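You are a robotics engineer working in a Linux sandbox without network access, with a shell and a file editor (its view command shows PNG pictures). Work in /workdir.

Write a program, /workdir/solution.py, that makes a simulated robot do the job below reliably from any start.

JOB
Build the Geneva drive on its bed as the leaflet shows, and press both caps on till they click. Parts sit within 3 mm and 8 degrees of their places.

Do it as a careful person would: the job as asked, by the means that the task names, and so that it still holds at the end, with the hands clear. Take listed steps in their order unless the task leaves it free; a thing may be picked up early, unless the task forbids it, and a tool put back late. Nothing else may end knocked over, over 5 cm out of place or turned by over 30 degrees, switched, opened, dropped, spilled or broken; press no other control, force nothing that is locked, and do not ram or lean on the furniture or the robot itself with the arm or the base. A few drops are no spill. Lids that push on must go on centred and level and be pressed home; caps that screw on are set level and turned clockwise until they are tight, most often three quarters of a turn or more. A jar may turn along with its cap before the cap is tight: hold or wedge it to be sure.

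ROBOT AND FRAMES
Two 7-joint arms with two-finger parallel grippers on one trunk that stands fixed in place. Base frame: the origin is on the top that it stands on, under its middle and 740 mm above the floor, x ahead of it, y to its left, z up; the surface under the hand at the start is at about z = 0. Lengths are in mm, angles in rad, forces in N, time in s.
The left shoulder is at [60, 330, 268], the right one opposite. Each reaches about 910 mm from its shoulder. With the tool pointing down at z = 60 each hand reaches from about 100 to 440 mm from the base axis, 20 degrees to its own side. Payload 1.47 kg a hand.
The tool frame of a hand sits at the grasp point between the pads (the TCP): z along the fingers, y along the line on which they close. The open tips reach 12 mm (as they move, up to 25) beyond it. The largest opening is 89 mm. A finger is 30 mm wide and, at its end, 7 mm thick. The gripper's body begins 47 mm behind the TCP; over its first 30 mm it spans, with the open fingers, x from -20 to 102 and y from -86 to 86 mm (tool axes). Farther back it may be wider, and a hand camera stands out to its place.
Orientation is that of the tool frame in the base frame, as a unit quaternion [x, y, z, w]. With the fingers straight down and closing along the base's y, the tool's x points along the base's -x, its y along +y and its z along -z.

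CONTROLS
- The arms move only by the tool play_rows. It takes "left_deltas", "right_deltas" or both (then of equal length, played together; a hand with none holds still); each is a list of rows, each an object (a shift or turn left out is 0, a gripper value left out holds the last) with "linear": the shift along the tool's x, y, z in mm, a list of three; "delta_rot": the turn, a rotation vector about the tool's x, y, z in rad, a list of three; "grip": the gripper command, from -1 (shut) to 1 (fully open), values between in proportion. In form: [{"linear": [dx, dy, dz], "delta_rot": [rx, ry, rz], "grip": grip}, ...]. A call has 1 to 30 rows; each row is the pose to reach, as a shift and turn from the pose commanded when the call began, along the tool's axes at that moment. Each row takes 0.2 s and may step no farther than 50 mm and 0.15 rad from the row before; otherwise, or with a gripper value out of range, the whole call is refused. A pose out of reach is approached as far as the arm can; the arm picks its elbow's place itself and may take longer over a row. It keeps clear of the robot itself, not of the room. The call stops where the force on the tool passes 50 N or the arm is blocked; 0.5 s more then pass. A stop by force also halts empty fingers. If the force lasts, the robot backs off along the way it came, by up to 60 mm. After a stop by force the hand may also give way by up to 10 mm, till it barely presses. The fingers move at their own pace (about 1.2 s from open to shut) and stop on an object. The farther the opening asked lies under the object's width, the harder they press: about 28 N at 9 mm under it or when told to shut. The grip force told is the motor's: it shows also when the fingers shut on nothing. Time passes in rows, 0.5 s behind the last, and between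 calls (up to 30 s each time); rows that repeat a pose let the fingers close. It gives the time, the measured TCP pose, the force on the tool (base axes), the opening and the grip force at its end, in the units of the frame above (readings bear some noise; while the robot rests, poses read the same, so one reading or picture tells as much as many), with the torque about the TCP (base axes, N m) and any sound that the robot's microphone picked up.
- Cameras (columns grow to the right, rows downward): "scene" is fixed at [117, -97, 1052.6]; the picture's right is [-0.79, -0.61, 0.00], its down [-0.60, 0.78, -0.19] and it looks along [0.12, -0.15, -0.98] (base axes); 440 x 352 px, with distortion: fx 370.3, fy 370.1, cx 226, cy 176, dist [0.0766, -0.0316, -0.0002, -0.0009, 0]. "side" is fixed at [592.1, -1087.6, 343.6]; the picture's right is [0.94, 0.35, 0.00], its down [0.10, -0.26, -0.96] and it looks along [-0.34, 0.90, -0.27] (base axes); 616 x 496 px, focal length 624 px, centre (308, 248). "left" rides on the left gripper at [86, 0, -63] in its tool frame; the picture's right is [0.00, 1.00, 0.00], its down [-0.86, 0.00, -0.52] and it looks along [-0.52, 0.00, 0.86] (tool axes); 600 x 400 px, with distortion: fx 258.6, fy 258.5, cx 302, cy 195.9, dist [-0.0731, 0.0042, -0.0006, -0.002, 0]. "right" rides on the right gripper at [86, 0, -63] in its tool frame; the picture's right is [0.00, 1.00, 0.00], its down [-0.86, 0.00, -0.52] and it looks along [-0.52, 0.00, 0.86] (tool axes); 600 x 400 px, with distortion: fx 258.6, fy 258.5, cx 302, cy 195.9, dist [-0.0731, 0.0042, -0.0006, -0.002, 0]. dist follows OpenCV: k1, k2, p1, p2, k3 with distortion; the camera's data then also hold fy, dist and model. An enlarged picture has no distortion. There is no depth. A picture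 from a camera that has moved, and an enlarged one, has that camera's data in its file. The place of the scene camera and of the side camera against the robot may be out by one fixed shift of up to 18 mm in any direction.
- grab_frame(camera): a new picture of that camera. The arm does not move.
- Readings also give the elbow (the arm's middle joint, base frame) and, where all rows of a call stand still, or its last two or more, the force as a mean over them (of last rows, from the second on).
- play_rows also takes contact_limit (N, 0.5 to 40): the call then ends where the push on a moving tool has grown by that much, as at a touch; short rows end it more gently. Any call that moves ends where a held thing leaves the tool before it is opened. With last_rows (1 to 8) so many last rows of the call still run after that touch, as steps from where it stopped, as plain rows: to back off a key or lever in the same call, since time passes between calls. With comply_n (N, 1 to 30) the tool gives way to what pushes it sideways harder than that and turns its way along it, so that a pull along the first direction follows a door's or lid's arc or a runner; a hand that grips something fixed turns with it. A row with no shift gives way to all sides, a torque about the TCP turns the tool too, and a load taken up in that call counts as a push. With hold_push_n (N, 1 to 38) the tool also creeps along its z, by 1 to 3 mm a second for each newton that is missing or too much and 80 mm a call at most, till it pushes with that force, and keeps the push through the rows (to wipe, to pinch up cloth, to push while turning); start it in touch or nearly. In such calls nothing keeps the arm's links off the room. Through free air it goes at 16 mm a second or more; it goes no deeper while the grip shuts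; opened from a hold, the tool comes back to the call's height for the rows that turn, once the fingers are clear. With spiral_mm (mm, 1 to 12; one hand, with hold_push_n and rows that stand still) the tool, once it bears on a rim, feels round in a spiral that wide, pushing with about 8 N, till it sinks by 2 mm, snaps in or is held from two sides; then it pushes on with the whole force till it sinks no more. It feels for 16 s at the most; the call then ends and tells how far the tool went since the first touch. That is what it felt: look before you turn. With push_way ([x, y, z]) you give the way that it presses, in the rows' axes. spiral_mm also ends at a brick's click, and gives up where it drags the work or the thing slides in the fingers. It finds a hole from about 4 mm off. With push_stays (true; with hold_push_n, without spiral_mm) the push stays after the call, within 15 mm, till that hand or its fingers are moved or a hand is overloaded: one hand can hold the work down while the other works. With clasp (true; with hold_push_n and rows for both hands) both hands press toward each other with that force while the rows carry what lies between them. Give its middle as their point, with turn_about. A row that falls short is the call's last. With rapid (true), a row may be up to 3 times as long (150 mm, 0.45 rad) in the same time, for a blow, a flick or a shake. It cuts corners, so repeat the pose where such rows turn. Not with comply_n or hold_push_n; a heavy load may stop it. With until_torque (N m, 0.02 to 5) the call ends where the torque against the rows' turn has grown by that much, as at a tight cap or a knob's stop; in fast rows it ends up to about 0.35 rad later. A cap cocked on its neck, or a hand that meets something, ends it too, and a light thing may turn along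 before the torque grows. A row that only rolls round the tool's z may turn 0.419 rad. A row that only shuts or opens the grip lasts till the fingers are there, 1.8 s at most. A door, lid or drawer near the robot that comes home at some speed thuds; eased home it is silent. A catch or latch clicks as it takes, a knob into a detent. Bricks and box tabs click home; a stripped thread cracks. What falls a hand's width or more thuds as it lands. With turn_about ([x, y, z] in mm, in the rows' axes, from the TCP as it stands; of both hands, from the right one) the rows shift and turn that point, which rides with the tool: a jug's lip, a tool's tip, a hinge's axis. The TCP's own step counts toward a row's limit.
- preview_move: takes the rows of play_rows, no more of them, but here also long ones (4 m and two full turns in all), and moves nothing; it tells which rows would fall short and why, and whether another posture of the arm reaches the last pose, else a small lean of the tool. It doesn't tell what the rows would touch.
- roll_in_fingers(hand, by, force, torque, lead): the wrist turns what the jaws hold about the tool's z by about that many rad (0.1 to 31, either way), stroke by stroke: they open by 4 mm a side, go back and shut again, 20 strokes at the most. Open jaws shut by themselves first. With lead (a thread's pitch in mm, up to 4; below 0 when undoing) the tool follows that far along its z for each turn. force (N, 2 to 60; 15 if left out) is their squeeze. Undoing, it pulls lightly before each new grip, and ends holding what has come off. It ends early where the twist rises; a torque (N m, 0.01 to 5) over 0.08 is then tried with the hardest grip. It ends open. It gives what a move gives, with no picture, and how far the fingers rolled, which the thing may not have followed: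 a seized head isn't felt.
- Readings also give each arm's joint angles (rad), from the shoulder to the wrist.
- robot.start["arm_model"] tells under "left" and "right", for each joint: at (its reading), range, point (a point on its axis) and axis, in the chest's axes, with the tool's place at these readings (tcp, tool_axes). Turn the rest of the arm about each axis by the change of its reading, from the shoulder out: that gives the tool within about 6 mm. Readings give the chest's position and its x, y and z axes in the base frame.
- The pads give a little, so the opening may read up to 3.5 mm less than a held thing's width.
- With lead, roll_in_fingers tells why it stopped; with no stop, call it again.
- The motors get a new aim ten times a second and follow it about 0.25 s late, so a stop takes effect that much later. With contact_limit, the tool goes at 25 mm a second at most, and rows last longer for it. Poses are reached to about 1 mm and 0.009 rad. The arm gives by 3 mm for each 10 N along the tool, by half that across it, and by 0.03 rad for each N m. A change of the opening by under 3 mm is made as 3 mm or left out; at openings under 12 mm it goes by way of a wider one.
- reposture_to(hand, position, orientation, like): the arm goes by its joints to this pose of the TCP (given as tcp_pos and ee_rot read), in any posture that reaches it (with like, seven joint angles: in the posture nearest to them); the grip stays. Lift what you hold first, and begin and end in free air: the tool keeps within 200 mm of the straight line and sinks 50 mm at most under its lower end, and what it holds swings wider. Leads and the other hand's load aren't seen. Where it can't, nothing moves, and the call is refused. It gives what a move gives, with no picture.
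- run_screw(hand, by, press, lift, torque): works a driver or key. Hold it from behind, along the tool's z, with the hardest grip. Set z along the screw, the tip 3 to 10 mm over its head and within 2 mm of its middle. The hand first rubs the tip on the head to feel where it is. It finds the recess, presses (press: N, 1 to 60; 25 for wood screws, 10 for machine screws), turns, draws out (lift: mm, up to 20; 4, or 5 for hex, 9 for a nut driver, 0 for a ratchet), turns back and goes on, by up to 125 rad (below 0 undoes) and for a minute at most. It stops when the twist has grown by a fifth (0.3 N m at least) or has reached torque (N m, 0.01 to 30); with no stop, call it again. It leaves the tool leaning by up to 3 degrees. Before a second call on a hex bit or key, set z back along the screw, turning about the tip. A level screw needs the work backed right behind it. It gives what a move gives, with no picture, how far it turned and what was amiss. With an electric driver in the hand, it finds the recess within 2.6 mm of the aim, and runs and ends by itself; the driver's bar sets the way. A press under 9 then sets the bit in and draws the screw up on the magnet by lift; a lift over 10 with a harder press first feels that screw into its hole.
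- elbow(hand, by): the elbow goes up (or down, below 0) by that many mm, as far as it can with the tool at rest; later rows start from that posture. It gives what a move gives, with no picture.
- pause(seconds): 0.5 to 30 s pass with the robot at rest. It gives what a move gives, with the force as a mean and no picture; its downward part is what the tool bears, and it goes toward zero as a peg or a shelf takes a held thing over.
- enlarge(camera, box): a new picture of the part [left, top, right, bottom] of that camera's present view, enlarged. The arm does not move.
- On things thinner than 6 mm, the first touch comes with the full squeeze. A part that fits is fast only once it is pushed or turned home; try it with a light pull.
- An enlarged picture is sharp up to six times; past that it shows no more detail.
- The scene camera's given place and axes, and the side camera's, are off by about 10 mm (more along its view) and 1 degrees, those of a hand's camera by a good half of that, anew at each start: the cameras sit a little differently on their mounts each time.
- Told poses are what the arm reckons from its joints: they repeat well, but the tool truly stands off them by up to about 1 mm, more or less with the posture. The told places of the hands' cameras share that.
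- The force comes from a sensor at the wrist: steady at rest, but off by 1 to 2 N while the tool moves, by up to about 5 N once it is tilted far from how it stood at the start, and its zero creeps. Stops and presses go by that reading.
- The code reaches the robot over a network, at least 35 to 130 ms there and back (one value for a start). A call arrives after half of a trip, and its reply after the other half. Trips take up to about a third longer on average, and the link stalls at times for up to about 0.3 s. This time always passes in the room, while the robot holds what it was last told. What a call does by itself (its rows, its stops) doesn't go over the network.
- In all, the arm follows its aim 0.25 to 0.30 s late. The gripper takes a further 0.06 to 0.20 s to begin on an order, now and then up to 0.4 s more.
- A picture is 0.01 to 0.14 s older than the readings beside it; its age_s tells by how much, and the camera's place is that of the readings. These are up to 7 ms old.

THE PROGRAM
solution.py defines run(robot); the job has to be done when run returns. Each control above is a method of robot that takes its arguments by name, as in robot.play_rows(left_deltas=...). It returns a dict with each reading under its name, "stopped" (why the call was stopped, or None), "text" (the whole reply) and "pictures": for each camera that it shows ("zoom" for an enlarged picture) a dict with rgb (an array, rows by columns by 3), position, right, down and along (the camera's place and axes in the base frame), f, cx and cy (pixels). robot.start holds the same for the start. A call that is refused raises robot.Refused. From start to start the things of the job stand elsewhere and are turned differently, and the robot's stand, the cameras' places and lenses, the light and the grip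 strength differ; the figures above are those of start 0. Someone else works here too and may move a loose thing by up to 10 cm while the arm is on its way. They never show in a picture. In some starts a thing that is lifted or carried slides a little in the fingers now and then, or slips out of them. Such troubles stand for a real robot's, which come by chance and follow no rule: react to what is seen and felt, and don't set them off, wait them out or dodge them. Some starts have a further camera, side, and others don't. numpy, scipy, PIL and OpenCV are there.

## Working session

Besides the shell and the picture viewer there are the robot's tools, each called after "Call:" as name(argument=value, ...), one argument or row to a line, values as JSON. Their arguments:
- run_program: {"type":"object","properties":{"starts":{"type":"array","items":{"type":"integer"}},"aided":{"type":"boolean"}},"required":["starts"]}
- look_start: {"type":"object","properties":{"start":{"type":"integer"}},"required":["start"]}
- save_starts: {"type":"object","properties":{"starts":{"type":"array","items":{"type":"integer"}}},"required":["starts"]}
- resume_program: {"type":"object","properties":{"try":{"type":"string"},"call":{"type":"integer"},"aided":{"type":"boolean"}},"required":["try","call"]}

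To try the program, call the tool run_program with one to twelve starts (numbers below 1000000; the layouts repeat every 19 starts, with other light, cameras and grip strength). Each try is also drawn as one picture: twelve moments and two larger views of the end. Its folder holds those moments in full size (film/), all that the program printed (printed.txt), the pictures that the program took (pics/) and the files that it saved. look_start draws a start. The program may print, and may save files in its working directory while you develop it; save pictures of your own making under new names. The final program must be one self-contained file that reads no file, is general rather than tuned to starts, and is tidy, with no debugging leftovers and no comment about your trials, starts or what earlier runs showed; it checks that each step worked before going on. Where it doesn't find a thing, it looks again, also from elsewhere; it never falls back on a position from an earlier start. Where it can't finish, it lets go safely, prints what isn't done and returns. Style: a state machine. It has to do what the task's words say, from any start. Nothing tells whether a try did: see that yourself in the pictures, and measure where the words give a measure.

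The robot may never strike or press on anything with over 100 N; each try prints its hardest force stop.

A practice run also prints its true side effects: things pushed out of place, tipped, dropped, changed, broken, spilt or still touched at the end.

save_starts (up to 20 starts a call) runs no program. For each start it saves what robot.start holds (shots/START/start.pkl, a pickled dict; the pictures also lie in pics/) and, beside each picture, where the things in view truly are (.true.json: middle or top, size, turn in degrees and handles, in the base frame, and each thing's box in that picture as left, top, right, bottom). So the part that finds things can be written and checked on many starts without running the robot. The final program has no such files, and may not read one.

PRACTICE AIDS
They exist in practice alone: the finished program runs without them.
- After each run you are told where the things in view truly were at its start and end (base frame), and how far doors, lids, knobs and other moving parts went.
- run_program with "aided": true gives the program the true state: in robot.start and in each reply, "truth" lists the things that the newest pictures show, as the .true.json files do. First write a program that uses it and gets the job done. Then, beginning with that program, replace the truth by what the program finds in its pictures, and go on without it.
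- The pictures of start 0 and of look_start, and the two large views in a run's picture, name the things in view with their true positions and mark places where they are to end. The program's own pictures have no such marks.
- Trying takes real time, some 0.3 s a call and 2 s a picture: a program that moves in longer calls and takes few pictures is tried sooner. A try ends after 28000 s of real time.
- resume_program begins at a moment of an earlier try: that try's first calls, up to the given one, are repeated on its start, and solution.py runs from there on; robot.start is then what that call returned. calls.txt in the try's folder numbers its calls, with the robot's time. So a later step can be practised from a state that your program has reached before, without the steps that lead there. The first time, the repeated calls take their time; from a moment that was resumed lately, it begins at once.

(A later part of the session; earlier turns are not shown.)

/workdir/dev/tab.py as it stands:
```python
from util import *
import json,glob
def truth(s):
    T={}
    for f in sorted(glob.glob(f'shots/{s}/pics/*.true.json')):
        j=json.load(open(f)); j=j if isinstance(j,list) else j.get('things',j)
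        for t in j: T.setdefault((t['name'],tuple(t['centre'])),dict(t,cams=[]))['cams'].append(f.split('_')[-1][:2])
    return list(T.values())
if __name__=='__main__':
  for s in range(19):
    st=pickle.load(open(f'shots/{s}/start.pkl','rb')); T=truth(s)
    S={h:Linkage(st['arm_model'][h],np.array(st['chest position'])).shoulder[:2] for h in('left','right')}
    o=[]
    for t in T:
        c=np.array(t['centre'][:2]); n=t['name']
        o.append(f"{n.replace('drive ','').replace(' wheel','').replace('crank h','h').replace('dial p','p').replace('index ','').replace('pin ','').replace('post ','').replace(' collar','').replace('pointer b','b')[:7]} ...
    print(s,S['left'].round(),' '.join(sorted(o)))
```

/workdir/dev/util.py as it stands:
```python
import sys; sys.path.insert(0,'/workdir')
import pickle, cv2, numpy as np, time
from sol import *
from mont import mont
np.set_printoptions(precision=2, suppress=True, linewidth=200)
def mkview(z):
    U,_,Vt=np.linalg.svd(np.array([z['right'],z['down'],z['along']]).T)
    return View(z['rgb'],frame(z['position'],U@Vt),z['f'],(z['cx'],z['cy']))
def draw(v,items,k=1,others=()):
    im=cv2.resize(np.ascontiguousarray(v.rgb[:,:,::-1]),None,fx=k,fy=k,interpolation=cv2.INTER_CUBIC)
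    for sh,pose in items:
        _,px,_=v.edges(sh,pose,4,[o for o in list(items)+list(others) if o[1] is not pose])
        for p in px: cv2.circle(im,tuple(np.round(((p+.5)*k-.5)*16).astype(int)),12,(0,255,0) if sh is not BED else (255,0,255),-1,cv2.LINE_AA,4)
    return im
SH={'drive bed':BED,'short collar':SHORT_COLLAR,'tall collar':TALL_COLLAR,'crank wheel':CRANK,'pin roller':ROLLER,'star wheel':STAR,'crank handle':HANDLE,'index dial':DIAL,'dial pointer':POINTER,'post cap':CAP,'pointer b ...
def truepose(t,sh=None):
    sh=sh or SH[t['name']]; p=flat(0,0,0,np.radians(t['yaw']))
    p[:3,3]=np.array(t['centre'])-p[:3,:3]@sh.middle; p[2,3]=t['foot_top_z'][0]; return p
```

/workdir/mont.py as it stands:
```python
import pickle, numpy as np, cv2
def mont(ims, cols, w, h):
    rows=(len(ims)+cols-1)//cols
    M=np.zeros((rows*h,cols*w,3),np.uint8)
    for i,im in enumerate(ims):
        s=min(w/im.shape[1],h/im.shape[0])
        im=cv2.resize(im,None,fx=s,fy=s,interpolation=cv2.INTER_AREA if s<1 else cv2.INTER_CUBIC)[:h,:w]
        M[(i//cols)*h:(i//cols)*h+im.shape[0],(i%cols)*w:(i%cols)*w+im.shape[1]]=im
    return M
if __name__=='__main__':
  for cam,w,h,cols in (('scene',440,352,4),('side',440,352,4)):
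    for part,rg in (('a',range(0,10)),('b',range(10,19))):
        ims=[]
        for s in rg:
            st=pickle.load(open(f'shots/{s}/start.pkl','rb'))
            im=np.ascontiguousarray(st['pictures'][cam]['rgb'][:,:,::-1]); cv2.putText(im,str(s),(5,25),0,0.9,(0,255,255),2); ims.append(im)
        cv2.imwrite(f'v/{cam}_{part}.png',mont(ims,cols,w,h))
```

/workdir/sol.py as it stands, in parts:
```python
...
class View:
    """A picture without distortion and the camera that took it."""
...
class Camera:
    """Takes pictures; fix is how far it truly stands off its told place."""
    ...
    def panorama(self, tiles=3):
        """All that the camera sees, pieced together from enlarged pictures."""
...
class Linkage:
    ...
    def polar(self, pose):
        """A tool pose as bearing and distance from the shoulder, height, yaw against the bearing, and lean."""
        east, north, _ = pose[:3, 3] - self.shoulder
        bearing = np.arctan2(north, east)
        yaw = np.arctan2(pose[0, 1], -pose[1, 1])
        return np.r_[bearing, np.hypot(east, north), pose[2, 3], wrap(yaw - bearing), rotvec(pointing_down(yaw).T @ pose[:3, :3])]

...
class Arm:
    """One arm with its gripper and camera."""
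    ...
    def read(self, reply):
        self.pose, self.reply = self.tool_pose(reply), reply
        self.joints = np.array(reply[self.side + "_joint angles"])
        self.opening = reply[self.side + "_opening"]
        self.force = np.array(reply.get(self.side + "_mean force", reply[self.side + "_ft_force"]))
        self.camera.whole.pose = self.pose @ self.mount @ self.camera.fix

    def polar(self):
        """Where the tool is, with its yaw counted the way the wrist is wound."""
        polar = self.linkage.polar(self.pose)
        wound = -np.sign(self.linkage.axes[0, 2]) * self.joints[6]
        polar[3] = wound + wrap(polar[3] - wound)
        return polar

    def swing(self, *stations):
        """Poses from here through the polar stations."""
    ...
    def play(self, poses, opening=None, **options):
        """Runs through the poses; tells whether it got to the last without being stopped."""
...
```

Call:
run_program(
  starts=[0,1,2,3,4,5,6,7,8,9],
)

```text
start 0: the program ran to its end; ended at 23 s after 21 calls; force stops 0; side effects: none; picture: runs/009_start0/film.png
truly, at the start (base frame, mm): drive bed middle [322.0, -333.0, 38.0], turned -125.0 degrees; short collar middle [166.0, 140.0, 4.0], turned 165.0 degrees; tall collar middle [447.0, -77.0, 9.0], turned -101.0 degrees; crank wheel middle [173.0, -5.0, 22.0], turned -137.0 degrees; pin roller middle [291.0, -170.0, 5.0], turned 36.0 degrees; star wheel middle [564.0, -427.0, 17.0], turned -37.0 degrees; crank handle middle [103.0, -174.0, 20.0], turned -180.0 degrees; index dial middle [454.0, -214.0, 5.0], turned 61.0 degrees; dial pointer middle [339.0, 2.0, 33.0], turned -29.0 degrees; post cap middle [541.0, -214.0, 8.0], turned -89.0 degrees; post cap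 middle [454.0, -599.0, 8.0], turned -78.0 degrees; leaflet middle [588.0, 12.0, 133.0], turned -46.0 degrees; pointer block middle [337.0, 3.0, 11.0], turned -29.0 degrees
truly, at the end (base frame, mm): drive bed middle [322.0, -333.0, 38.0], turned -125.0 degrees; short collar middle [166.0, 140.0, 4.0], turned 165.0 degrees; tall collar middle [447.0, -77.0, 9.0], turned -101.0 degrees; crank wheel middle [173.0, -5.0, 22.0], turned -137.0 degrees; pin roller middle [291.0, -170.0, 5.0], turned 36.0 degrees; star wheel middle [564.0, -427.0, 17.0], turned -37.0 degrees; crank handle middle [103.0, -174.0, 20.0], turned -180.0 degrees; index dial middle [454.0, -214.0, 5.0], turned 61.0 degrees; dial pointer middle [339.0, 2.0, 33.0], turned -29.0 degrees; post cap middle [541.0, -214.0, 8.0], turned -89.0 degrees; post cap middle [454.0, -599.0, 8.0], turned -78.0 degrees; pointer block middle [337.0, 3.0, 11.0], turned -29.0 degrees
l 1 [-0.5  -0.36 -0.83] [-0.71 -0.3  -0.69] 1.0
r 1 [-1.38 -0.22 -0.16] [-1.38 -0.22 -0.16] 0.8
1 [ 0.11 -0.8   0.51  2.14  0.45  1.54 -0.45] [ 0.61 -0.67  0.25  2.16  0.19  1.44 -0.19]

start 1: the program ran to its end; ended at 23 s after 21 calls; force stops 0; side effects: none; picture: runs/009_start1/film.png
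truly, at the start (base frame, mm): drive bed middle [369.0, -357.0, 38.0], turned 49.0 degrees; short collar middle [56.0, -104.0, 4.0], turned 52.0 degrees; tall collar middle [559.0, -546.0, 9.0], turned -110.0 degrees; crank wheel middle [280.0, -97.0, 22.0], turned 94.0 degrees; pin roller middle [224.0, -314.0, 5.0], turned 168.0 degrees; star wheel middle [620.0, -368.0, 17.0], turned 125.0 degrees; crank handle middle [307.0, -226.0, 20.0], turned -29.0 degrees; index dial middle [404.0, -557.0, 5.0], turned -57.0 degrees; dial pointer middle [326.0, 17.0, 34.0], turned -40.0 degrees; post cap middle [504.0, -475.0, 8.0], turned 97.0 degrees; post cap middle [444.0, -458.0, 8.0], turned -12.0 degrees; leaflet middle [534.0, 46.0, 133.0], turned -48.0 degrees; pointer block middle [325.0, 18.0, 11.0], turned -40.0 degrees
truly, at the end (base frame, mm): drive bed middle [369.0, -357.0, 38.0], turned 49.0 degrees; short collar middle [56.0, -104.0, 4.0], turned 52.0 degrees; tall collar middle [559.0, -546.0, 9.0], turned -110.0 degrees; crank wheel middle [280.0, -97.0, 22.0], turned 94.0 degrees; pin roller middle [224.0, -314.0, 5.0], turned 168.0 degrees; star wheel middle [620.0, -368.0, 17.0], turned 125.0 degrees; crank handle middle [307.0, -226.0, 20.0], turned -29.0 degrees; index dial middle [404.0, -557.0, 5.0], turned -57.0 degrees; dial pointer middle [326.0, 17.0, 34.0], turned -40.0 degrees; post cap middle [504.0, -475.0, 8.0], turned 97.0 degrees; post cap middle [444.0, -458.0, 8.0], turned -12.0 degrees; pointer block middle [325.0, 18.0, 11.0], turned -40.0 degrees; leaflet middle [534.0, 46.0, 133.0], turned -48.0 degrees
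l 1 [-0.67 -0.32 -0.71] [-0.96 -0.26 -0.5 ] 1.3
r 1 [-1.38 -0.22 -0.16] [-1.38 -0.22 -0.16] 1.0
1 [ 0.09 -0.81  0.52  2.14  0.46  1.55 -0.46] [ 0.59 -0.67  0.25  2.16  0.2   1.43 -0.2 ]

start 2: the program ran to its end; ended at 23 s after 21 calls; force stops 0; side effects: none; picture: runs/009_start2/film.png
truly, at the start (base frame, mm): drive bed middle [330.0, -248.0, 38.0], turned 129.0 degrees; short collar middle [158.0, -332.0, 4.0], turned -101.0 degrees; tall collar middle [540.0, -550.0, 9.0], turned 115.0 degrees; crank wheel middle [124.0, 183.0, 22.0], turned 121.0 degrees; pin roller middle [223.0, -104.0, 5.0], turned 69.0 degrees; star wheel middle [594.0, -340.0, 17.0], turned -160.0 degrees; crank handle middle [166.0, -90.0, 20.0], turned 28.0 degrees; index dial middle [581.0, -175.0, 5.0], turned -44.0 degrees; dial pointer middle [434.0, -41.0, 34.0], turned -22.0 degrees; post cap middle [521.0, -437.0, 8.0], turned -168.0 degrees; post cap middle [385.0, -438.0, 8.0], turned 22.0 degrees; pointer block middle [433.0, -40.0, 11.0], turned -22.0 degrees; leaflet middle [567.0, 63.0, 133.0], turned -47.0 degrees
truly, at the end (base frame, mm): drive bed middle [330.0, -248.0, 38.0], turned 129.0 degrees; short collar middle [158.0, -332.0, 4.0], turned -101.0 degrees; tall collar middle [540.0, -550.0, 9.0], turned 115.0 degrees; crank wheel middle [124.0, 183.0, 22.0], turned 121.0 degrees; pin roller middle [223.0, -104.0, 5.0], turned 69.0 degrees; star wheel middle [594.0, -340.0, 17.0], turned -160.0 degrees; crank handle middle [166.0, -90.0, 20.0], turned 28.0 degrees; index dial middle [581.0, -175.0, 5.0], turned -44.0 degrees; dial pointer middle [434.0, -41.0, 34.0], turned -22.0 degrees; post cap middle [521.0, -437.0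, 8.0], turned -168.0 degrees; post cap middle [385.0, -438.0, 8.0], turned 22.0 degrees; pointer block middle [433.0, -40.0, 11.0], turned -22.0 degrees
l 1 [-0.44 -0.4  -0.85] [-0.6  -0.34 -0.76] 1.1
r 1 [-1.24 -0.23 -0.27] [-1.24 -0.23 -0.27] 0.9
1 [ 0.16 -0.78  0.48  2.14  0.42  1.53 -0.43] [ 0.85 -0.64  0.09  2.16  0.07  1.42 -0.07]

start 3: the program ran to its end; ended at 23 s after 21 calls; force stops 0; side effects: none; picture: runs/009_start3/film.png
truly, at the start (base frame, mm): drive bed middle [357.0, -209.0, 38.0], turned -45.0 degrees; short collar middle [238.0, 141.0, 4.0], turned 98.0 degrees; tall collar middle [237.0, -307.0, 9.0], turned -94.0 degrees; crank wheel middle [100.0, -154.0, 22.0], turned -145.0 degrees; pin roller middle [92.0, 124.0, 5.0], turned -66.0 degrees; star wheel middle [530.0, -321.0, 17.0], turned -45.0 degrees; crank handle middle [191.0, -234.0, 20.0], turned -23.0 degrees; index dial middle [254.0, -18.0, 5.0], turned -128.0 degrees; dial pointer middle [356.0, -3.0, 33.0], turned -30.0 degrees; post cap middle [411.0, -91.0, 8.0], turned -1.0 degrees; post cap middle [415.0, -537.0, 8.0], turned 176.0 degrees; leaflet middle [584.0, 12.0, 133.0], turned -40.0 degrees; pointer block middle [355.0, -2.0, 11.0], turned -30.0 degrees
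truly, at the end (base frame, mm): drive bed middle [357.0, -209.0, 38.0], turned -45.0 degrees; short collar middle [238.0, 141.0, 4.0], turned 98.0 degrees; tall collar middle [237.0, -307.0, 9.0], turned -94.0 degrees; crank wheel middle [100.0, -154.0, 22.0], turned -145.0 degrees; pin roller middle [92.0, 124.0, 5.0], turned -66.0 degrees; star wheel middle [530.0, -321.0, 17.0], turned -45.0 degrees; crank handle middle [191.0, -234.0, 20.0], turned -23.0 degrees; index dial middle [254.0, -18.0, 5.0], turned -128.0 degrees; dial pointer middle [356.0, -3.0, 33.0], turned -30.0 degrees; post cap middle [411.0, -91.0, 8.0], turned -1.0 degrees; post cap middle [415.0, -537.0, 8.0], turned 176.0 degrees; pointer block middle [355.0, -2.0, 11.0], turned -30.0 degrees
l 1 [-0.6  -0.33 -0.76] [-0.93 -0.26 -0.52] 1.2
r 1 [-1.15 -0.24 -0.35] [-1.15 -0.24 -0.35] 0.9
1 [ 0.25 -0.75  0.45  2.15  0.37  1.5  -0.38] [ 0.61 -0.67  0.25  2.16  0.19  1.44 -0.19]

start 4: the program ran to its end; ended at 26 s after 22 calls; force stops 0; side effects: none; picture: runs/009_start4/film.png
truly, at the start (base frame, mm): drive bed middle [389.0, 35.0, 38.0], turned 3.0 degrees; short collar middle [712.0, -32.0, 4.0], turned 43.0 degrees; tall collar middle [591.0, -142.0, 9.0], turned 58.0 degrees; crank wheel middle [71.0, 138.0, 22.0], turned 38.0 degrees; pin roller middle [226.0, 135.0, 5.0], turned -139.0 degrees; star wheel middle [811.0, 16.0, 17.0], turned 88.0 degrees; crank handle middle [371.0, -133.0, 20.0], turned -131.0 degrees; index dial middle [557.0, 87.0, 5.0], turned 159.0 degrees; dial pointer middle [371.0, 167.0, 34.0], turned 17.0 degrees; post cap middle [675.0, -99.0, 8.0], turned -154.0 degrees; post cap middle [691.0, 54.0, 8.0], turned 132.0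 degrees; pointer block middle [370.0, 166.0, 11.0], turned 17.0 degrees; leaflet middle [572.0, 329.0, 133.0], turned 0.0 degrees
truly, at the end (base frame, mm): drive bed middle [389.0, 35.0, 38.0], turned 3.0 degrees; short collar middle [712.0, -32.0, 4.0], turned 43.0 degrees; tall collar middle [591.0, -142.0, 9.0], turned 58.0 degrees; crank wheel middle [71.0, 138.0, 22.0], turned 38.0 degrees; pin roller middle [226.0, 135.0, 5.0], turned -139.0 degrees; star wheel middle [811.0, 16.0, 17.0], turned 88.0 degrees; crank handle middle [371.0, -133.0, 20.0], turned -131.0 degrees; index dial middle [557.0, 87.0, 5.0], turned 159.0 degrees; dial pointer middle [371.0, 167.0, 34.0], turned 17.0 degrees; post cap middle [675.0, -99.0, 8.0], turned -154.0 degrees; post cap middle [691.0, 54.0, 8.0], turned 132.0 degrees
l 1 [-0.09 -0.61 -0.97] [-0.75 -0.29 -0.65] 1.5
r 1 [-0.26 -0.49 -0.94] [-1.45 -0.22 -0.1 ] 1.8
1 [-0.38 -1.05  0.64  2.1   0.73  1.78 -0.75] [ 0.54 -0.67  0.28  2.16  0.22  1.45 -0.22]

start 5: the program ran to its end; ended at 22 s after 21 calls; force stops 0; side effects: none; picture: runs/009_start5/film.png
truly, at the start (base frame, mm): drive bed middle [355.0, -192.0, 38.0], turned -38.0 degrees; short collar middle [132.0, -224.0, 4.0], turned 40.0 degrees; tall collar middle [491.0, -535.0, 9.0], turned -8.0 degrees; crank wheel middle [185.0, 142.0, 22.0], turned 68.0 degrees; pin roller middle [196.0, -121.0, 5.0], turned 161.0 degrees; star wheel middle [590.0, -249.0, 17.0], turned 139.0 degrees; crank handle middle [125.0, 17.0, 20.0], turned 62.0 degrees; index dial middle [413.0, -425.0, 5.0], turned 171.0 degrees; dial pointer middle [271.0, 53.0, 34.0], turned -59.0 degrees; post cap middle [216.0, -236.0, 8.0], turned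 35.0 degrees; post cap middle [529.0, -363.0, 8.0], turned 3.0 degrees; leaflet middle [551.0, 66.0, 133.0], turned -43.0 degrees; pointer block middle [271.0, 55.0, 11.0], turned -59.0 degrees
truly, at the end (base frame, mm): drive bed middle [355.0, -192.0, 38.0], turned -38.0 degrees; short collar middle [132.0, -224.0, 4.0], turned 40.0 degrees; tall collar middle [491.0, -535.0, 9.0], turned -8.0 degrees; crank wheel middle [185.0, 142.0, 22.0], turned 68.0 degrees; pin roller middle [196.0, -121.0, 5.0], turned 161.0 degrees; star wheel middle [590.0, -249.0, 17.0], turned 139.0 degrees; crank handle middle [125.0, 17.0, 20.0], turned 62.0 degrees; index dial middle [413.0, -425.0, 5.0], turned 171.0 degrees; dial pointer middle [271.0, 53.0, 34.0], turned -59.0 degrees; post cap middle [216.0, -236.0, 8.0], turned 35.0 degrees; post cap middle [529.0, -363.0, 8.0], turned 3.0 degrees; pointer block middle [271.0, 55.0, 11.0], turned -59.0 degrees
l 1 [-0.47 -0.38 -0.84] [-0.65 -0.32 -0.73] 1.0
r 1 [-1.16 -0.23 -0.34] [-1.16 -0.23 -0.34] 0.9
1 [ 0.24 -0.76  0.44  2.15  0.38  1.5  -0.39] [ 0.6  -0.68  0.25  2.16  0.2   1.44 -0.2 ]

start 6: the program ran to its end; ended at 23 s after 21 calls; force stops 0; side effects: none; picture: runs/009_start6/film.png
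truly, at the start (base frame, mm): drive bed middle [244.0, -219.0, 38.0], turned -134.0 degrees; short collar middle [407.0, -116.0, 4.0], turned 63.0 degrees; tall collar middle [369.0, -81.0, 9.0], turned 114.0 degrees; crank wheel middle [176.0, 81.0, 22.0], turned -144.0 degrees; pin roller middle [253.0, -62.0, 5.0], turned 45.0 degrees; star wheel middle [508.0, -319.0, 17.0], turned 52.0 degrees; crank handle middle [102.0, -110.0, 20.0], turned 147.0 degrees; index dial middle [332.0, -428.0, 5.0], turned 52.0 degrees; dial pointer middle [318.0, -16.0, 34.0], turned -40.0 degrees; post cap middle [455.0, -527.0, 8.0], turned 133.0 degrees; post cap middle [458.0, -93.0, 8.0], turned 44.0 degrees; leaflet middle [592.0, 1.0, 133.0], turned -47.0 degrees; pointer block middle [317.0, -15.0, 11.0], turned -40.0 degrees
truly, at the end (base frame, mm): drive bed middle [244.0, -219.0, 38.0], turned -134.0 degrees; short collar middle [407.0, -116.0, 4.0], turned 63.0 degrees; tall collar middle [369.0, -81.0, 9.0], turned 114.0 degrees; crank wheel middle [176.0, 81.0, 22.0], turned -144.0 degrees; pin roller middle [253.0, -62.0, 5.0], turned 45.0 degrees; star wheel middle [508.0, -319.0, 17.0], turned 52.0 degrees; crank handle middle [102.0, -110.0, 20.0], turned 147.0 degrees; index dial middle [332.0, -428.0, 5.0], turned 52.0 degrees; dial pointer middle [318.0, -16.0, 34.0], turned -40.0 degrees; post cap middle [455.0, -527.0, 8.0], turned 133.0 degrees; post cap middle [458.0, -93.0, 8.0], turned 44.0 degrees; pointer block middle [317.0, -15.0, 11.0], turned -40.0 degrees
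l 1 [-0.69 -0.3  -0.7 ] [-1.14 -0.23 -0.36] 1.3
r 1 [-1.58 -0.22  0.01] [-1.58 -0.22  0.01] 0.9
1 [-0.07 -0.87  0.58  2.12  0.55  1.61 -0.56] [ 0.5  -0.68  0.31  2.15  0.24  1.45 -0.25]

start 7: the program ran to its end; ended at 24 s after 21 calls; force stops 0; side effects: none; picture: runs/009_start7/film.png
truly, at the start (base frame, mm): drive bed middle [488.0, -67.0, 38.0], turned 91.0 degrees; short collar middle [620.0, 89.0, 4.0], turned -168.0 degrees; tall collar middle [704.0, 49.0, 9.0], turned -107.0 degrees; crank wheel middle [228.0, -1.0, 22.0], turned -63.0 degrees; pin roller middle [363.0, -144.0, 5.0], turned -53.0 degrees; star wheel middle [858.0, 10.0, 17.0], turned -21.0 degrees; crank handle middle [478.0, -307.0, 20.0], turned -41.0 degrees; index dial middle [699.0, -88.0, 5.0], turned -49.0 degrees; dial pointer middle [358.0, 82.0, 34.0], turned 1.0 degrees; post cap middle [822.0, -249.0, 8.0], turned -103.0 degrees; post cap middle [597.0, -89.0, 8.0], turned -56.0 degrees; pointer block middle [356.0, 82.0, 11.0], turned 1.0 degrees; leaflet middle [571.0, 258.0, 133.0], turned -2.0 degrees
truly, at the end (base frame, mm): drive bed middle [488.0, -67.0, 38.0], turned 91.0 degrees; short collar middle [620.0, 89.0, 4.0], turned -168.0 degrees; tall collar middle [704.0, 49.0, 9.0], turned -107.0 degrees; crank wheel middle [228.0, -1.0, 22.0], turned -63.0 degrees; pin roller middle [363.0, -144.0, 5.0], turned -53.0 degrees; star wheel middle [858.0, 10.0, 17.0], turned -21.0 degrees; crank handle middle [478.0, -307.0, 20.0], turned -41.0 degrees; index dial middle [699.0, -88.0, 5.0], turned -49.0 degrees; dial pointer middle [358.0, 82.0, 34.0], turned 1.0 degrees; post cap middle [822.0, -249.0, 8.0], turned -103.0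 degrees; post cap middle [597.0, -89.0, 8.0], turned -56.0 degrees; pointer block middle [356.0, 82.0, 11.0], turned 1.0 degrees
l 1 [-0.2  -0.52 -0.95] [-0.88 -0.27 -0.56] 1.5
r 1 [-0.17 -0.55 -0.97] [-0.66 -0.32 -0.72] 1.3
0 [ 0.1  -0.62  0.34  2.09  0.27  1.48 -0.42] [ 0.28 -0.59  0.23  2.1   0.19  1.46 -0.34]

start 8: the program ran to its end; ended at 25 s after 22 calls; force stops 0; side effects: none; picture: runs/009_start8/film.png
truly, at the start (base frame, mm): drive bed middle [500.0, 5.0, 38.0], turned 0.0 degrees; short collar middle [316.0, -248.0, 4.0], turned -34.0 degrees; tall collar middle [611.0, -129.0, 9.0], turned -39.0 degrees; crank wheel middle [220.0, 83.0, 22.0], turned -155.0 degrees; pin roller middle [290.0, -54.0, 5.0], turned -105.0 degrees; star wheel middle [797.0, -120.0, 17.0], turned -169.0 degrees; crank handle middle [458.0, -199.0, 20.0], turned -88.0 degrees; index dial middle [528.0, 147.0, 5.0], turned 85.0 degrees; dial pointer middle [379.0, 144.0, 33.0], turned 13.0 degrees; post cap middle [456.0, -117.0, 8.0], turned -11.0 degrees; post cap middle [685.0, 103.0, 8.0], turned -164.0 degrees; pointer block middle [378.0, 144.0, 11.0], turned 13.0 degrees; leaflet middle [596.0, 324.0, 133.0], turned 7.0 degrees
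truly, at the end (base frame, mm): drive bed middle [500.0, 5.0, 38.0], turned 0.0 degrees; short collar middle [316.0, -248.0, 4.0], turned -34.0 degrees; tall collar middle [611.0, -129.0, 9.0], turned -39.0 degrees; crank wheel middle [220.0, 83.0, 22.0], turned -155.0 degrees; pin roller middle [290.0, -54.0, 5.0], turned -105.0 degrees; star wheel middle [797.0, -120.0, 17.0], turned -169.0 degrees; crank handle middle [458.0, -199.0, 20.0], turned -88.0 degrees; index dial middle [528.0, 147.0, 5.0], turned 85.0 degrees; dial pointer middle [379.0, 144.0, 33.0], turned 13.0 degrees; post cap middle [456.0, -117.0, 8.0], turned -11.0 degrees; post cap middle [685.0, 103.0, 8.0], turned -164.0 degrees
l 1 [-0.45 -0.39 -0.85] [-0.59 -0.34 -0.76] 1.0
r 1 [-0.2  -0.53 -0.96] [-0.84 -0.28 -0.59] 1.4
1 [ 0.09 -0.8   0.52  2.13  0.46  1.55 -0.46] [ 0.58 -0.67  0.26  2.15  0.21  1.44 -0.2 ]

start 9: the program ran to its end; ended at 24 s after 21 calls; force stops 0; side effects: none; picture: runs/009_start9/film.png
truly, at the start (base frame, mm): drive bed middle [395.0, -155.0, 38.0], turned 38.0 degrees; short collar middle [260.0, -127.0, 4.0], turned 120.0 degrees; tall collar middle [597.0, -317.0, 9.0], turned 60.0 degrees; crank wheel middle [144.0, -83.0, 22.0], turned 101.0 degrees; pin roller middle [232.0, -226.0, 5.0], turned -89.0 degrees; star wheel middle [308.0, -394.0, 17.0], turned 65.0 degrees; crank handle middle [90.0, 115.0, 20.0], turned 73.0 degrees; index dial middle [513.0, -370.0, 5.0], turned 47.0 degrees; dial pointer middle [270.0, 20.0, 34.0], turned -33.0 degrees; post cap middle [433.0, -352.0, 8.0], turned -154.0 degrees; post cap middle [607.0, -483.0, 8.0], turned -145.0 degrees; leaflet middle [523.0, 46.0, 133.0], turned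 -46.0 degrees; pointer block middle [269.0, 21.0, 11.0], turned -33.0 degrees
truly, at the end (base frame, mm): drive bed middle [395.0, -155.0, 38.0], turned 38.0 degrees; short collar middle [260.0, -127.0, 4.0], turned 120.0 degrees; tall collar middle [597.0, -317.0, 9.0], turned 60.0 degrees; crank wheel middle [144.0, -83.0, 22.0], turned 101.0 degrees; pin roller middle [232.0, -226.0, 5.0], turned -89.0 degrees; star wheel middle [308.0, -394.0, 17.0], turned 65.0 degrees; crank handle middle [90.0, 115.0, 20.0], turned 73.0 degrees; index dial middle [513.0, -370.0, 5.0], turned 47.0 degrees; dial pointer middle [270.0, 20.0, 34.0], turned -33.0 degrees; post cap middle [433.0, -352.0, 8.0], turned -154.0 degrees; post cap middle [607.0, -483.0, 8.0], turned -145.0 degrees; pointer block middle [269.0, 21.0, 11.0], turned -33.0 degrees; leaflet middle [523.0, 46.0, 133.0], turned -46.0 degrees
l 1 [-0.56 -0.35 -0.78] [-0.79 -0.29 -0.62] 1.2
r 1 [-1.54 -0.21 -0.03] [-1.54 -0.21 -0.03] 1.0
1 [-0.02 -0.86  0.56  2.13  0.52  1.59 -0.53] [ 0.59 -0.67  0.26  2.16  0.19  1.44 -0.2 ]
```

```bash
ls -la --time-style=full-iso /workdir/runs/009*/survey.pkl
```

```text
-rw-r--r-- 1 agent agent 7062794 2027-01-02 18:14:00.025350468 +0000 /workdir/runs/009_start0/survey.pkl
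-rw-r--r-- 1 agent agent 7062794 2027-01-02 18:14:22.479357508 +0000 /workdir/runs/009_start1/survey.pkl
-rw-r--r-- 1 agent agent 7062794 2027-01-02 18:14:22.084900106 +0000 /workdir/runs/009_start2/survey.pkl
-rw-r--r-- 1 agent agent 7062794 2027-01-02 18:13:59.892338893 +0000 /workdir/runs/009_start3/survey.pkl
-rw-r--r-- 1 agent agent 7062794 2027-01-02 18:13:59.730532107 +0000 /workdir/runs/009_start4/survey.pkl
-rw-r--r-- 1 agent agent 7062794 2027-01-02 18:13:59.070122757 +0000 /workdir/runs/009_start5/survey.pkl
-rw-r--r-- 1 agent agent 7062794 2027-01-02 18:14:11.750210014 +0000 /workdir/runs/009_start6/survey.pkl
-rw-r--r-- 1 agent agent 7062794 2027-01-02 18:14:11.759548151 +0000 /workdir/runs/009_start7/survey.pkl
-rw-r--r-- 1 agent agent 7062794 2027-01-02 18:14:09.876885164 +0000 /workdir/runs/009_start8/survey.pkl
-rw-r--r-- 1 agent agent 7062794 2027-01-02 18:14:11.843203011 +0000 /workdir/runs/009_start9/survey.pkl
```

```bash
cd /workdir
cat > dev/p_survey.py <<'E'


def run(robot):
    import pickle
    np.set_printoptions(precision=1, suppress=True)
    arms = {h: Arm(robot, h) for h in ("left", "right")}
    out = {}
    def sw(a, *st):
        P = a.swing(*st); ok = a.play(P); m0 = (a.pose - P[-1])[:3, 3]; txt = [k for k in a.reply if " hand" in k]
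        a.read(robot.pause(seconds=0.5)); m1 = (a.pose - P[-1])[:3, 3]
        print(a.side[0], int(ok), m0, m1, txt)
        a.read(robot.elbow(hand=a.side, by=200))
    for h, a in arms.items():
        up = a.polar(); up[1] = min(up[1], 520); up[2] = 400
        sw(a, up, np.r_[(1 if h == "left" else -1) * np.pi / 2, 400, 420, np.clip(up[3], -1.2, 1.2), 0, 0, 0])
    pack = lambda v: dict(rgb=v.rgb, pose=v.pose, f=v.f, centre=v.centre, joints={h: a.joints for h, a in arms.items()})
    out["scene"] = pack(Camera(robot, "scene").panorama())
    a = arms["right"]
    sw(a, np.r_[1.0, 330, 400, 0, 0, 0.2, 0])
    out["right"] = pack(a.camera.panorama(2))
    pickle.dump(out, open("survey.pkl", "wb"))
E
cat sol.py dev/p_survey.py > solution.py
```

```text
(no output)
```

Call:
run_program(
  starts=[10,11,12,13,14,15,16,17,18],
)

```text
start 10: the program ran to its end; ended at 30 s after 25 calls; force stops 0; side effects: none; picture: runs/010_start10/film.png
truly, at the start (base frame, mm): drive bed middle [435.0, 172.0, 38.0], turned 70.0 degrees; short collar middle [600.0, 7.0, 4.0], turned -119.0 degrees; tall collar middle [275.0, 165.0, 9.0], turned -76.0 degrees; crank wheel middle [670.0, 187.0, 22.0], turned 83.0 degrees; pin roller middle [740.0, 43.0, 5.0], turned -39.0 degrees; star wheel middle [226.0, 17.0, 17.0], turned 175.0 degrees; crank handle middle [518.0, -35.0, 20.0], turned -93.0 degrees; index dial middle [408.0, -60.0, 5.0], turned 109.0 degrees; dial pointer middle [638.0, -63.0, 34.0], turned -167.0 degrees; post cap middle [223.0, 113.0, 8.0], turned -10.0 degrees; post cap middle [435.0, 2.0, 8.0], turned -62.0 degrees; leaflet middle [564.0, -280.0, 133.0], turned -179.0 degrees; pointer block middle [640.0, -62.0, 11.0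], turned -167.0 degrees
truly, at the end (base frame, mm): drive bed middle [435.0, 172.0, 38.0], turned 70.0 degrees; short collar middle [600.0, 7.0, 4.0], turned -119.0 degrees; tall collar middle [275.0, 165.0, 9.0], turned -76.0 degrees; crank wheel middle [670.0, 187.0, 22.0], turned 83.0 degrees; pin roller middle [740.0, 43.0, 5.0], turned -39.0 degrees; star wheel middle [226.0, 17.0, 17.0], turned 175.0 degrees; crank handle middle [518.0, -35.0, 20.0], turned -93.0 degrees; index dial middle [408.0, -60.0, 5.0], turned 109.0 degrees; dial pointer middle [638.0, -63.0, 34.0], turned -167.0 degrees; post cap middle [223.0, 113.0, 8.0], turned -10.0 degrees; post cap middle [435.0, 2.0, 8.0], turned -62.0 degrees
l 1 [1.1 1.1 1.4] [1.5 1.1 1.3] []
r 1 [-0.1  0.4  1.2] [0.4 0.2 1.3] []
r 1 [-0.5 -0.9  0.8] [-0.1 -1.   0.6] []

start 11: the program ran to its end; ended at 29 s after 25 calls; force stops 0; side effects: none; picture: runs/010_start11/film.png
truly, at the start (base frame, mm): drive bed middle [583.0, 37.0, 38.0], turned 90.0 degrees; short collar middle [423.0, -135.0, 4.0], turned 56.0 degrees; tall collar middle [726.0, 30.0, 9.0], turned 136.0 degrees; crank wheel middle [271.0, 122.0, 22.0], turned 167.0 degrees; pin roller middle [169.0, -94.0, 5.0], turned 60.0 degrees; star wheel middle [848.0, -32.0, 17.0], turned -142.0 degrees; crank handle middle [370.0, -32.0, 20.0], turned 142.0 degrees; index dial middle [491.0, -125.0, 5.0], turned 153.0 degrees; dial pointer middle [410.0, 107.0, 34.0], turned 29.0 degrees; post cap middle [736.0, -154.0, 8.0], turned -3.0 degrees; post cap middle [474.0, -16.0, 8.0], turned -66.0 degrees; pointer block middle [409.0, 106.0, 11.0], turned 29.0 degrees; leaflet middle [612.0, 282.0, 133.0],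 turned -5.0 degrees
truly, at the end (base frame, mm): drive bed middle [583.0, 37.0, 38.0], turned 90.0 degrees; short collar middle [423.0, -135.0, 4.0], turned 56.0 degrees; tall collar middle [726.0, 30.0, 9.0], turned 136.0 degrees; crank wheel middle [271.0, 122.0, 22.0], turned 167.0 degrees; pin roller middle [169.0, -94.0, 5.0], turned 60.0 degrees; star wheel middle [848.0, -32.0, 17.0], turned -142.0 degrees; crank handle middle [370.0, -32.0, 20.0], turned 142.0 degrees; index dial middle [491.0, -125.0, 5.0], turned 153.0 degrees; dial pointer middle [410.0, 107.0, 34.0], turned 29.0 degrees; post cap middle [736.0, -154.0, 8.0], turned -3.0 degrees; post cap middle [474.0, -16.0, 8.0], turned -66.0 degrees
l 1 [0.5 1.1 1.1] [0.8 1.1 0.9] []
r 1 [ 0.3 -0.3  0.7] [ 0.8 -0.2  0.9] []
r 1 [ 0.5 -0.5  0.1] [ 1.  -0.7  0.4] []

start 12: the program ran to its end; ended at 25 s after 24 calls; force stops 0; side effects: none; picture: runs/010_start12/film.png
truly, at the start (base frame, mm): drive bed middle [348.0, -275.0, 38.0], turned -39.0 degrees; short collar middle [177.0, -125.0, 4.0], turned 12.0 degrees; tall collar middle [438.0, -172.0, 9.0], turned -60.0 degrees; crank wheel middle [166.0, 35.0, 22.0], turned 25.0 degrees; pin roller middle [86.0, -215.0, 5.0], turned -117.0 degrees; star wheel middle [585.0, -396.0, 17.0], turned 166.0 degrees; crank handle middle [405.0, -72.0, 20.0], turned 123.0 degrees; index dial middle [381.0, -541.0, 5.0], turned 132.0 degrees; dial pointer middle [292.0, -28.0, 33.0], turned -65.0 degrees; post cap middle [251.0, -379.0, 8.0], turned -178.0 degrees; post cap middle [235.0, -431.0, 8.0], turned 42.0 degrees; leaflet middle [552.0, -7.0, 133.0], turned -46.0 degrees; pointer block middle [291.0, -26.0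, 11.0], turned -65.0 degrees
truly, at the end (base frame, mm): drive bed middle [348.0, -275.0, 38.0], turned -39.0 degrees; short collar middle [177.0, -125.0, 4.0], turned 12.0 degrees; tall collar middle [438.0, -172.0, 9.0], turned -60.0 degrees; crank wheel middle [166.0, 35.0, 22.0], turned 25.0 degrees; pin roller middle [86.0, -215.0, 5.0], turned -117.0 degrees; star wheel middle [585.0, -396.0, 17.0], turned 166.0 degrees; crank handle middle [405.0, -72.0, 20.0], turned 123.0 degrees; index dial middle [381.0, -541.0, 5.0], turned 132.0 degrees; dial pointer middle [292.0, -28.0, 33.0], turned -65.0 degrees; post cap middle [251.0, -379.0, 8.0], turned -178.0 degrees; post cap middle [235.0, -431.0, 8.0], turned 42.0 degrees; pointer block middle [291.0, -26.0, 11.0], turned -65.0 degrees; leaflet middle [552.0, -7.0, 133.0], turned -46.0 degrees
l 1 [ 0.7  0.2 -0.7] [0.7 0.8 0.5] []
r 1 [ 0.8  0.  -0.1] [0.8 0.  0. ] []
r 1 [0.3 0.3 0.9] [0.6 0.2 0.8] []

start 13: the program ran to its end; ended at 28 s after 24 calls; force stops 0; side effects: none; picture: runs/010_start13/film.png
truly, at the start (base frame, mm): drive bed middle [316.0, -228.0, 38.0], turned -44.0 degrees; short collar middle [353.0, -77.0, 4.0], turned 91.0 degrees; tall collar middle [408.0, -411.0, 9.0], turned -27.0 degrees; crank wheel middle [202.0, -347.0, 22.0], turned 51.0 degrees; pin roller middle [245.0, -73.0, 5.0], turned 177.0 degrees; star wheel middle [484.0, -329.0, 17.0], turned -33.0 degrees; crank handle middle [139.0, -98.0, 20.0], turned 143.0 degrees; index dial middle [521.0, -199.0, 5.0], turned 125.0 degrees; dial pointer middle [156.0, 10.0, 34.0], turned -36.0 degrees; post cap middle [443.0, -131.0, 8.0], turned 95.0 degrees; post cap middle [459.0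, -448.0, 8.0], turned -37.0 degrees; leaflet middle [517.0, 13.0, 133.0], turned -44.0 degrees; pointer block middle [154.0, 11.0, 11.0], turned -36.0 degrees
truly, at the end (base frame, mm): drive bed middle [316.0, -228.0, 38.0], turned -44.0 degrees; short collar middle [353.0, -77.0, 4.0], turned 91.0 degrees; tall collar middle [408.0, -411.0, 9.0], turned -27.0 degrees; crank wheel middle [202.0, -347.0, 22.0], turned 51.0 degrees; pin roller middle [245.0, -73.0, 5.0], turned 177.0 degrees; star wheel middle [484.0, -329.0, 17.0], turned -33.0 degrees; crank handle middle [139.0, -98.0, 20.0], turned 143.0 degrees; index dial middle [521.0, -199.0, 5.0], turned 125.0 degrees; dial pointer middle [156.0, 10.0, 34.0], turned -36.0 degrees; post cap middle [443.0, -131.0, 8.0], turned 95.0 degrees; post cap middle [459.0, -448.0, 8.0], turned -37.0 degrees; pointer block middle [154.0, 11.0, 11.0], turned -36.0 degrees; leaflet middle [517.0, 13.0, 133.0], turned -44.0 degrees
l 1 [-0.5 -0.3  0.2] [-0.6 -0.2  0.1] []
r 1 [0.8 0.2 0.1] [0.7 0.1 0.1] []
r 1 [ 0.7 -0.6  0.2] [ 1.  -0.7  0.5] []

start 14: the program ran to its end; ended at 30 s after 25 calls; force stops 0; side effects: none; picture: runs/010_start14/film.png
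truly, at the start (base frame, mm): drive bed middle [330.0, -370.0, 38.0], turned 120.0 degrees; short collar middle [266.0, 134.0, 4.0], turned -169.0 degrees; tall collar middle [561.0, -151.0, 9.0], turned 132.0 degrees; crank wheel middle [-40.0, -214.0, 22.0], turned -51.0 degrees; pin roller middle [326.0, -20.0, 5.0], turned 95.0 degrees; star wheel middle [505.0, -270.0, 17.0], turned -52.0 degrees; crank handle middle [111.0, -17.0, 20.0], turned 168.0 degrees; index dial middle [409.0, -45.0, 5.0], turned 119.0 degrees; dial pointer middle [212.0, 60.0, 33.0], turned -65.0 degrees; post cap middle [261.0, -166.0, 8.0], turned -128.0 degrees; post cap middle [478.0, -449.0, 8.0], turned 127.0 degrees; leaflet middle [518.0, 98.0, 133.0], turned -48.0 degrees; pointer block middle [212.0, 61.0, 11.0], turned -65.0 degrees
truly, at the end (base frame, mm): drive bed middle [330.0, -370.0, 38.0], turned 120.0 degrees; short collar middle [266.0, 134.0, 4.0], turned -169.0 degrees; tall collar middle [561.0, -151.0, 9.0], turned 132.0 degrees; crank wheel middle [-40.0, -214.0, 22.0], turned -51.0 degrees; pin roller middle [326.0, -20.0, 5.0], turned 95.0 degrees; star wheel middle [505.0, -270.0, 17.0], turned -52.0 degrees; crank handle middle [111.0, -17.0, 20.0], turned 168.0 degrees; index dial middle [409.0, -45.0, 5.0], turned 119.0 degrees; dial pointer middle [212.0, 60.0, 33.0], turned -65.0 degrees; post cap middle [261.0, -166.0, 8.0], turned -128.0 degrees; post cap middle [478.0, -449.0, 8.0], turned 127.0 degrees; pointer block middle [212.0, 61.0, 11.0], turned -65.0 degrees; leaflet middle [518.0, 98.0, 133.0], turned -48.0 degrees
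l 1 [ 0.5 -0.8  1. ] [ 0.6 -0.4  1.3] []
r 1 [ 0.5 -0.1  2.4] [ 0.7 -0.3  2.2] []
r 1 [ 0.2 -1.3 -0.3] [ 0.9 -1.3 -0.2] []

start 15: the program ran to its end; ended at 29 s after 25 calls; force stops 0; side effects: none; picture: runs/010_start15/film.png
truly, at the start (base frame, mm): drive bed middle [418.0, -176.0, 38.0], turned 141.0 degrees; short collar middle [213.0, -67.0, 4.0], turned 154.0 degrees; tall collar middle [653.0, 98.0, 9.0], turned 89.0 degrees; crank wheel middle [63.0, 146.0, 22.0], turned -60.0 degrees; pin roller middle [250.0, -23.0, 5.0], turned -119.0 degrees; star wheel middle [630.0, -97.0, 17.0], turned -106.0 degrees; crank handle middle [32.0, -90.0, 20.0], turned 22.0 degrees; index dial middle [338.0, 75.0, 5.0], turned 89.0 degrees; dial pointer middle [192.0, 145.0, 34.0], turned -19.0 degrees; post cap middle [760.0, 50.0, 8.0], turned -96.0 degrees; post cap middle [764.0, -146.0, 8.0], turned 61.0 degrees; leaflet middle [374.0, 351.0, 133.0], turned 1.0 degrees; pointer block middle [191.0, 146.0, 11.0], turned -19.0 degrees
truly, at the end (base frame, mm): drive bed middle [418.0, -176.0, 38.0], turned 141.0 degrees; short collar middle [213.0, -67.0, 4.0], turned 154.0 degrees; tall collar middle [653.0, 98.0, 9.0], turned 89.0 degrees; crank wheel middle [63.0, 146.0, 22.0], turned -60.0 degrees; pin roller middle [250.0, -23.0, 5.0], turned -119.0 degrees; star wheel middle [630.0, -97.0, 17.0], turned -106.0 degrees; crank handle middle [32.0, -90.0, 20.0], turned 22.0 degrees; index dial middle [338.0, 75.0, 5.0], turned 89.0 degrees; dial pointer middle [192.0, 145.0, 34.0], turned -19.0 degrees; post cap middle [760.0, 50.0, 8.0], turned -96.0 degrees; post cap middle [764.0, -146.0, 8.0], turned 61.0 degrees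; pointer block middle [191.0, 146.0, 11.0], turned -19.0 degrees
l 1 [0.7 1.2 0. ] [ 0.5  0.9 -0.3] []
r 1 [-0.1  0.1  0.7] [0.2 0.  0.7] []
r 1 [ 0.4 -0.1  0.2] [ 0.4 -0.1  0.1] []

start 16: the program ran to its end; ended at 31 s after 25 calls; force stops 0; side effects: none; picture: runs/010_start16/film.png
truly, at the start (base frame, mm): drive bed middle [498.0, -33.0, 38.0], turned 9.0 degrees; short collar middle [460.0, -201.0, 4.0], turned -126.0 degrees; tall collar middle [486.0, 177.0, 9.0], turned 162.0 degrees; crank wheel middle [177.0, -31.0, 22.0], turned 80.0 degrees; pin roller middle [198.0, 72.0, 5.0], turned -31.0 degrees; star wheel middle [742.0, -30.0, 17.0], turned -99.0 degrees; crank handle middle [366.0, -238.0, 20.0], turned 164.0 degrees; index dial middle [555.0, 118.0, 5.0], turned -87.0 degrees; dial pointer middle [393.0, 152.0, 34.0], turned -7.0 degrees; post cap middle [726.0, -146.0, 8.0], turned 72.0 degrees; post cap middle [614.0, -156.0, 8.0], turned -103.0 degrees; pointer block middle [392.0, 152.0, 11.0], turned -7.0 degrees; leaflet middle [531.0, 342.0, 133.0], turned 3.0 degrees
truly, at the end (base frame, mm): drive bed middle [498.0, -33.0, 38.0], turned 9.0 degrees; short collar middle [460.0, -201.0, 4.0], turned -126.0 degrees; tall collar middle [486.0, 177.0, 9.0], turned 162.0 degrees; crank wheel middle [177.0, -31.0, 22.0], turned 80.0 degrees; pin roller middle [198.0, 72.0, 5.0], turned -31.0 degrees; star wheel middle [742.0, -30.0, 17.0], turned -99.0 degrees; crank handle middle [366.0, -238.0, 20.0], turned 164.0 degrees; index dial middle [555.0, 118.0, 5.0], turned -87.0 degrees; dial pointer middle [393.0, 152.0, 34.0], turned -7.0 degrees; post cap middle [726.0, -146.0, 8.0], turned 72.0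 degrees; post cap middle [614.0, -156.0, 8.0], turned -103.0 degrees
l 1 [-0.2  0.7  1. ] [0.2 0.6 0.8] []
r 1 [ 1.1 -0.6 -1.1] [ 0.8 -0.7 -1.1] []
r 1 [ 0.4 -0.7  0.1] [ 0.8 -0.8  0.3] []

start 17: the program ran to its end; ended at 31 s after 25 calls; force stops 0; side effects: none; picture: runs/010_start17/film.png
truly, at the start (base frame, mm): drive bed middle [494.0, -196.0, 38.0], turned -11.0 degrees; short collar middle [435.0, 21.0, 4.0], turned 84.0 degrees; tall collar middle [455.0, 159.0, 9.0], turned -11.0 degrees; crank wheel middle [253.0, 54.0, 22.0], turned -107.0 degrees; pin roller middle [350.0, 61.0, 5.0], turned 32.0 degrees; star wheel middle [810.0, 41.0, 17.0], turned 92.0 degrees; crank handle middle [190.0, 163.0, 20.0], turned -97.0 degrees; index dial middle [535.0, -1.0, 5.0], turned 55.0 degrees; dial pointer middle [380.0, 134.0, 34.0], turned 4.0 degrees; post cap middle [562.0, 155.0, 8.0], turned -174.0 degrees; post cap middle [693.0, -144.0, 8.0], turned 128.0 degrees; pointer block middle [378.0, 134.0, 11.0], turned 4.0 degrees; leaflet middle [605.0, 324.0, 133.0], turned 4.0 degrees
truly, at the end (base frame, mm): drive bed middle [494.0, -196.0, 38.0], turned -11.0 degrees; short collar middle [435.0, 21.0, 4.0], turned 84.0 degrees; tall collar middle [455.0, 159.0, 9.0], turned -11.0 degrees; crank wheel middle [253.0, 54.0, 22.0], turned -107.0 degrees; pin roller middle [350.0, 61.0, 5.0], turned 32.0 degrees; star wheel middle [810.0, 41.0, 17.0], turned 92.0 degrees; crank handle middle [190.0, 163.0, 20.0], turned -97.0 degrees; index dial middle [535.0, -1.0, 5.0], turned 55.0 degrees; dial pointer middle [380.0, 134.0, 34.0], turned 4.0 degrees; post cap middle [562.0, 155.0, 8.0], turned -174.0 degrees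; post cap middle [693.0, -144.0, 8.0], turned 128.0 degrees
l 1 [ 0.8 -0.2  1.8] [ 0.8 -0.2  1.9] []
r 1 [-0.3 -0.3  0.1] [ 0.1 -0.4  0.1] []
r 1 [-0.2 -0.4 -0.4] [ 0.1 -0.6 -0.5] []

start 18: the program ran to its end; ended at 29 s after 25 calls; force stops 0; side effects: none; picture: runs/010_start18/film.png
truly, at the start (base frame, mm): drive bed middle [400.0, 5.0, 38.0], turned 0.0 degrees; short collar middle [423.0, 104.0, 4.0], turned 113.0 degrees; tall collar middle [388.0, -164.0, 9.0], turned 96.0 degrees; crank wheel middle [175.0, 34.0, 22.0], turned 60.0 degrees; pin roller middle [346.0, -94.0, 5.0], turned 175.0 degrees; star wheel middle [602.0, 111.0, 17.0], turned 100.0 degrees; crank handle middle [364.0, -244.0, 20.0], turned 88.0 degrees; index dial middle [423.0, 195.0, 5.0], turned 94.0 degrees; dial pointer middle [328.0, 181.0, 34.0], turned -21.0 degrees; post cap middle [696.0, -31.0, 8.0], turned -65.0 degrees; post cap middle [581.0, -81.0, 8.0], turned 78.0 degrees; pointer block middle [327.0, 181.0, 11.0], turned -21.0 degrees; leaflet middle [433.0, 346.0, 133.0], turned -2.0 degrees
truly, at the end (base frame, mm): drive bed middle [400.0, 5.0, 38.0], turned 0.0 degrees; short collar middle [423.0, 104.0, 4.0], turned 113.0 degrees; tall collar middle [388.0, -164.0, 9.0], turned 96.0 degrees; crank wheel middle [175.0, 34.0, 22.0], turned 60.0 degrees; pin roller middle [346.0, -94.0, 5.0], turned 175.0 degrees; star wheel middle [602.0, 111.0, 17.0], turned 100.0 degrees; crank handle middle [364.0, -244.0, 20.0], turned 88.0 degrees; index dial middle [423.0, 195.0, 5.0], turned 94.0 degrees; dial pointer middle [328.0, 181.0, 34.0], turned -21.0 degrees; post cap middle [696.0, -31.0, 8.0], turned -65.0 degrees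; post cap middle [581.0, -81.0, 8.0], turned 78.0 degrees; scrap tray middle [130.0, 890.0, 18.0], turned -180.0 degrees
l 1 [ 0.1 -0.1 -0.2] [ 0.1 -0.1 -0.3] []
r 1 [0.4 0.8 1.3] [0.2 0.8 1.1] []
r 1 [-0.7  0.1 -0.2] [ 0.  -0.2  0.3] []
```

```bash
cd /workdir; cat > dev/sv.py <<'E'
from util import *
from tab import truth
import glob
def load(s,k='scene'):
    f=(glob.glob(f'runs/009_start{s}/survey.pkl')+glob.glob(f'runs/010_start{s}/survey.pkl'))[0]
    d=pickle.load(open(f,'rb'))[k]; v=View(d['rgb'],d['pose'],d['f'],d['centre']); v.joints=d['joints']; return v
if __name__=='__main__':
    cv2.imwrite('v/z.png',mont([load(s).rgb[:,:,::-1] for s in range(19)],5,400,320))
E
python3 dev/sv.py
```

```text
(no output)
```

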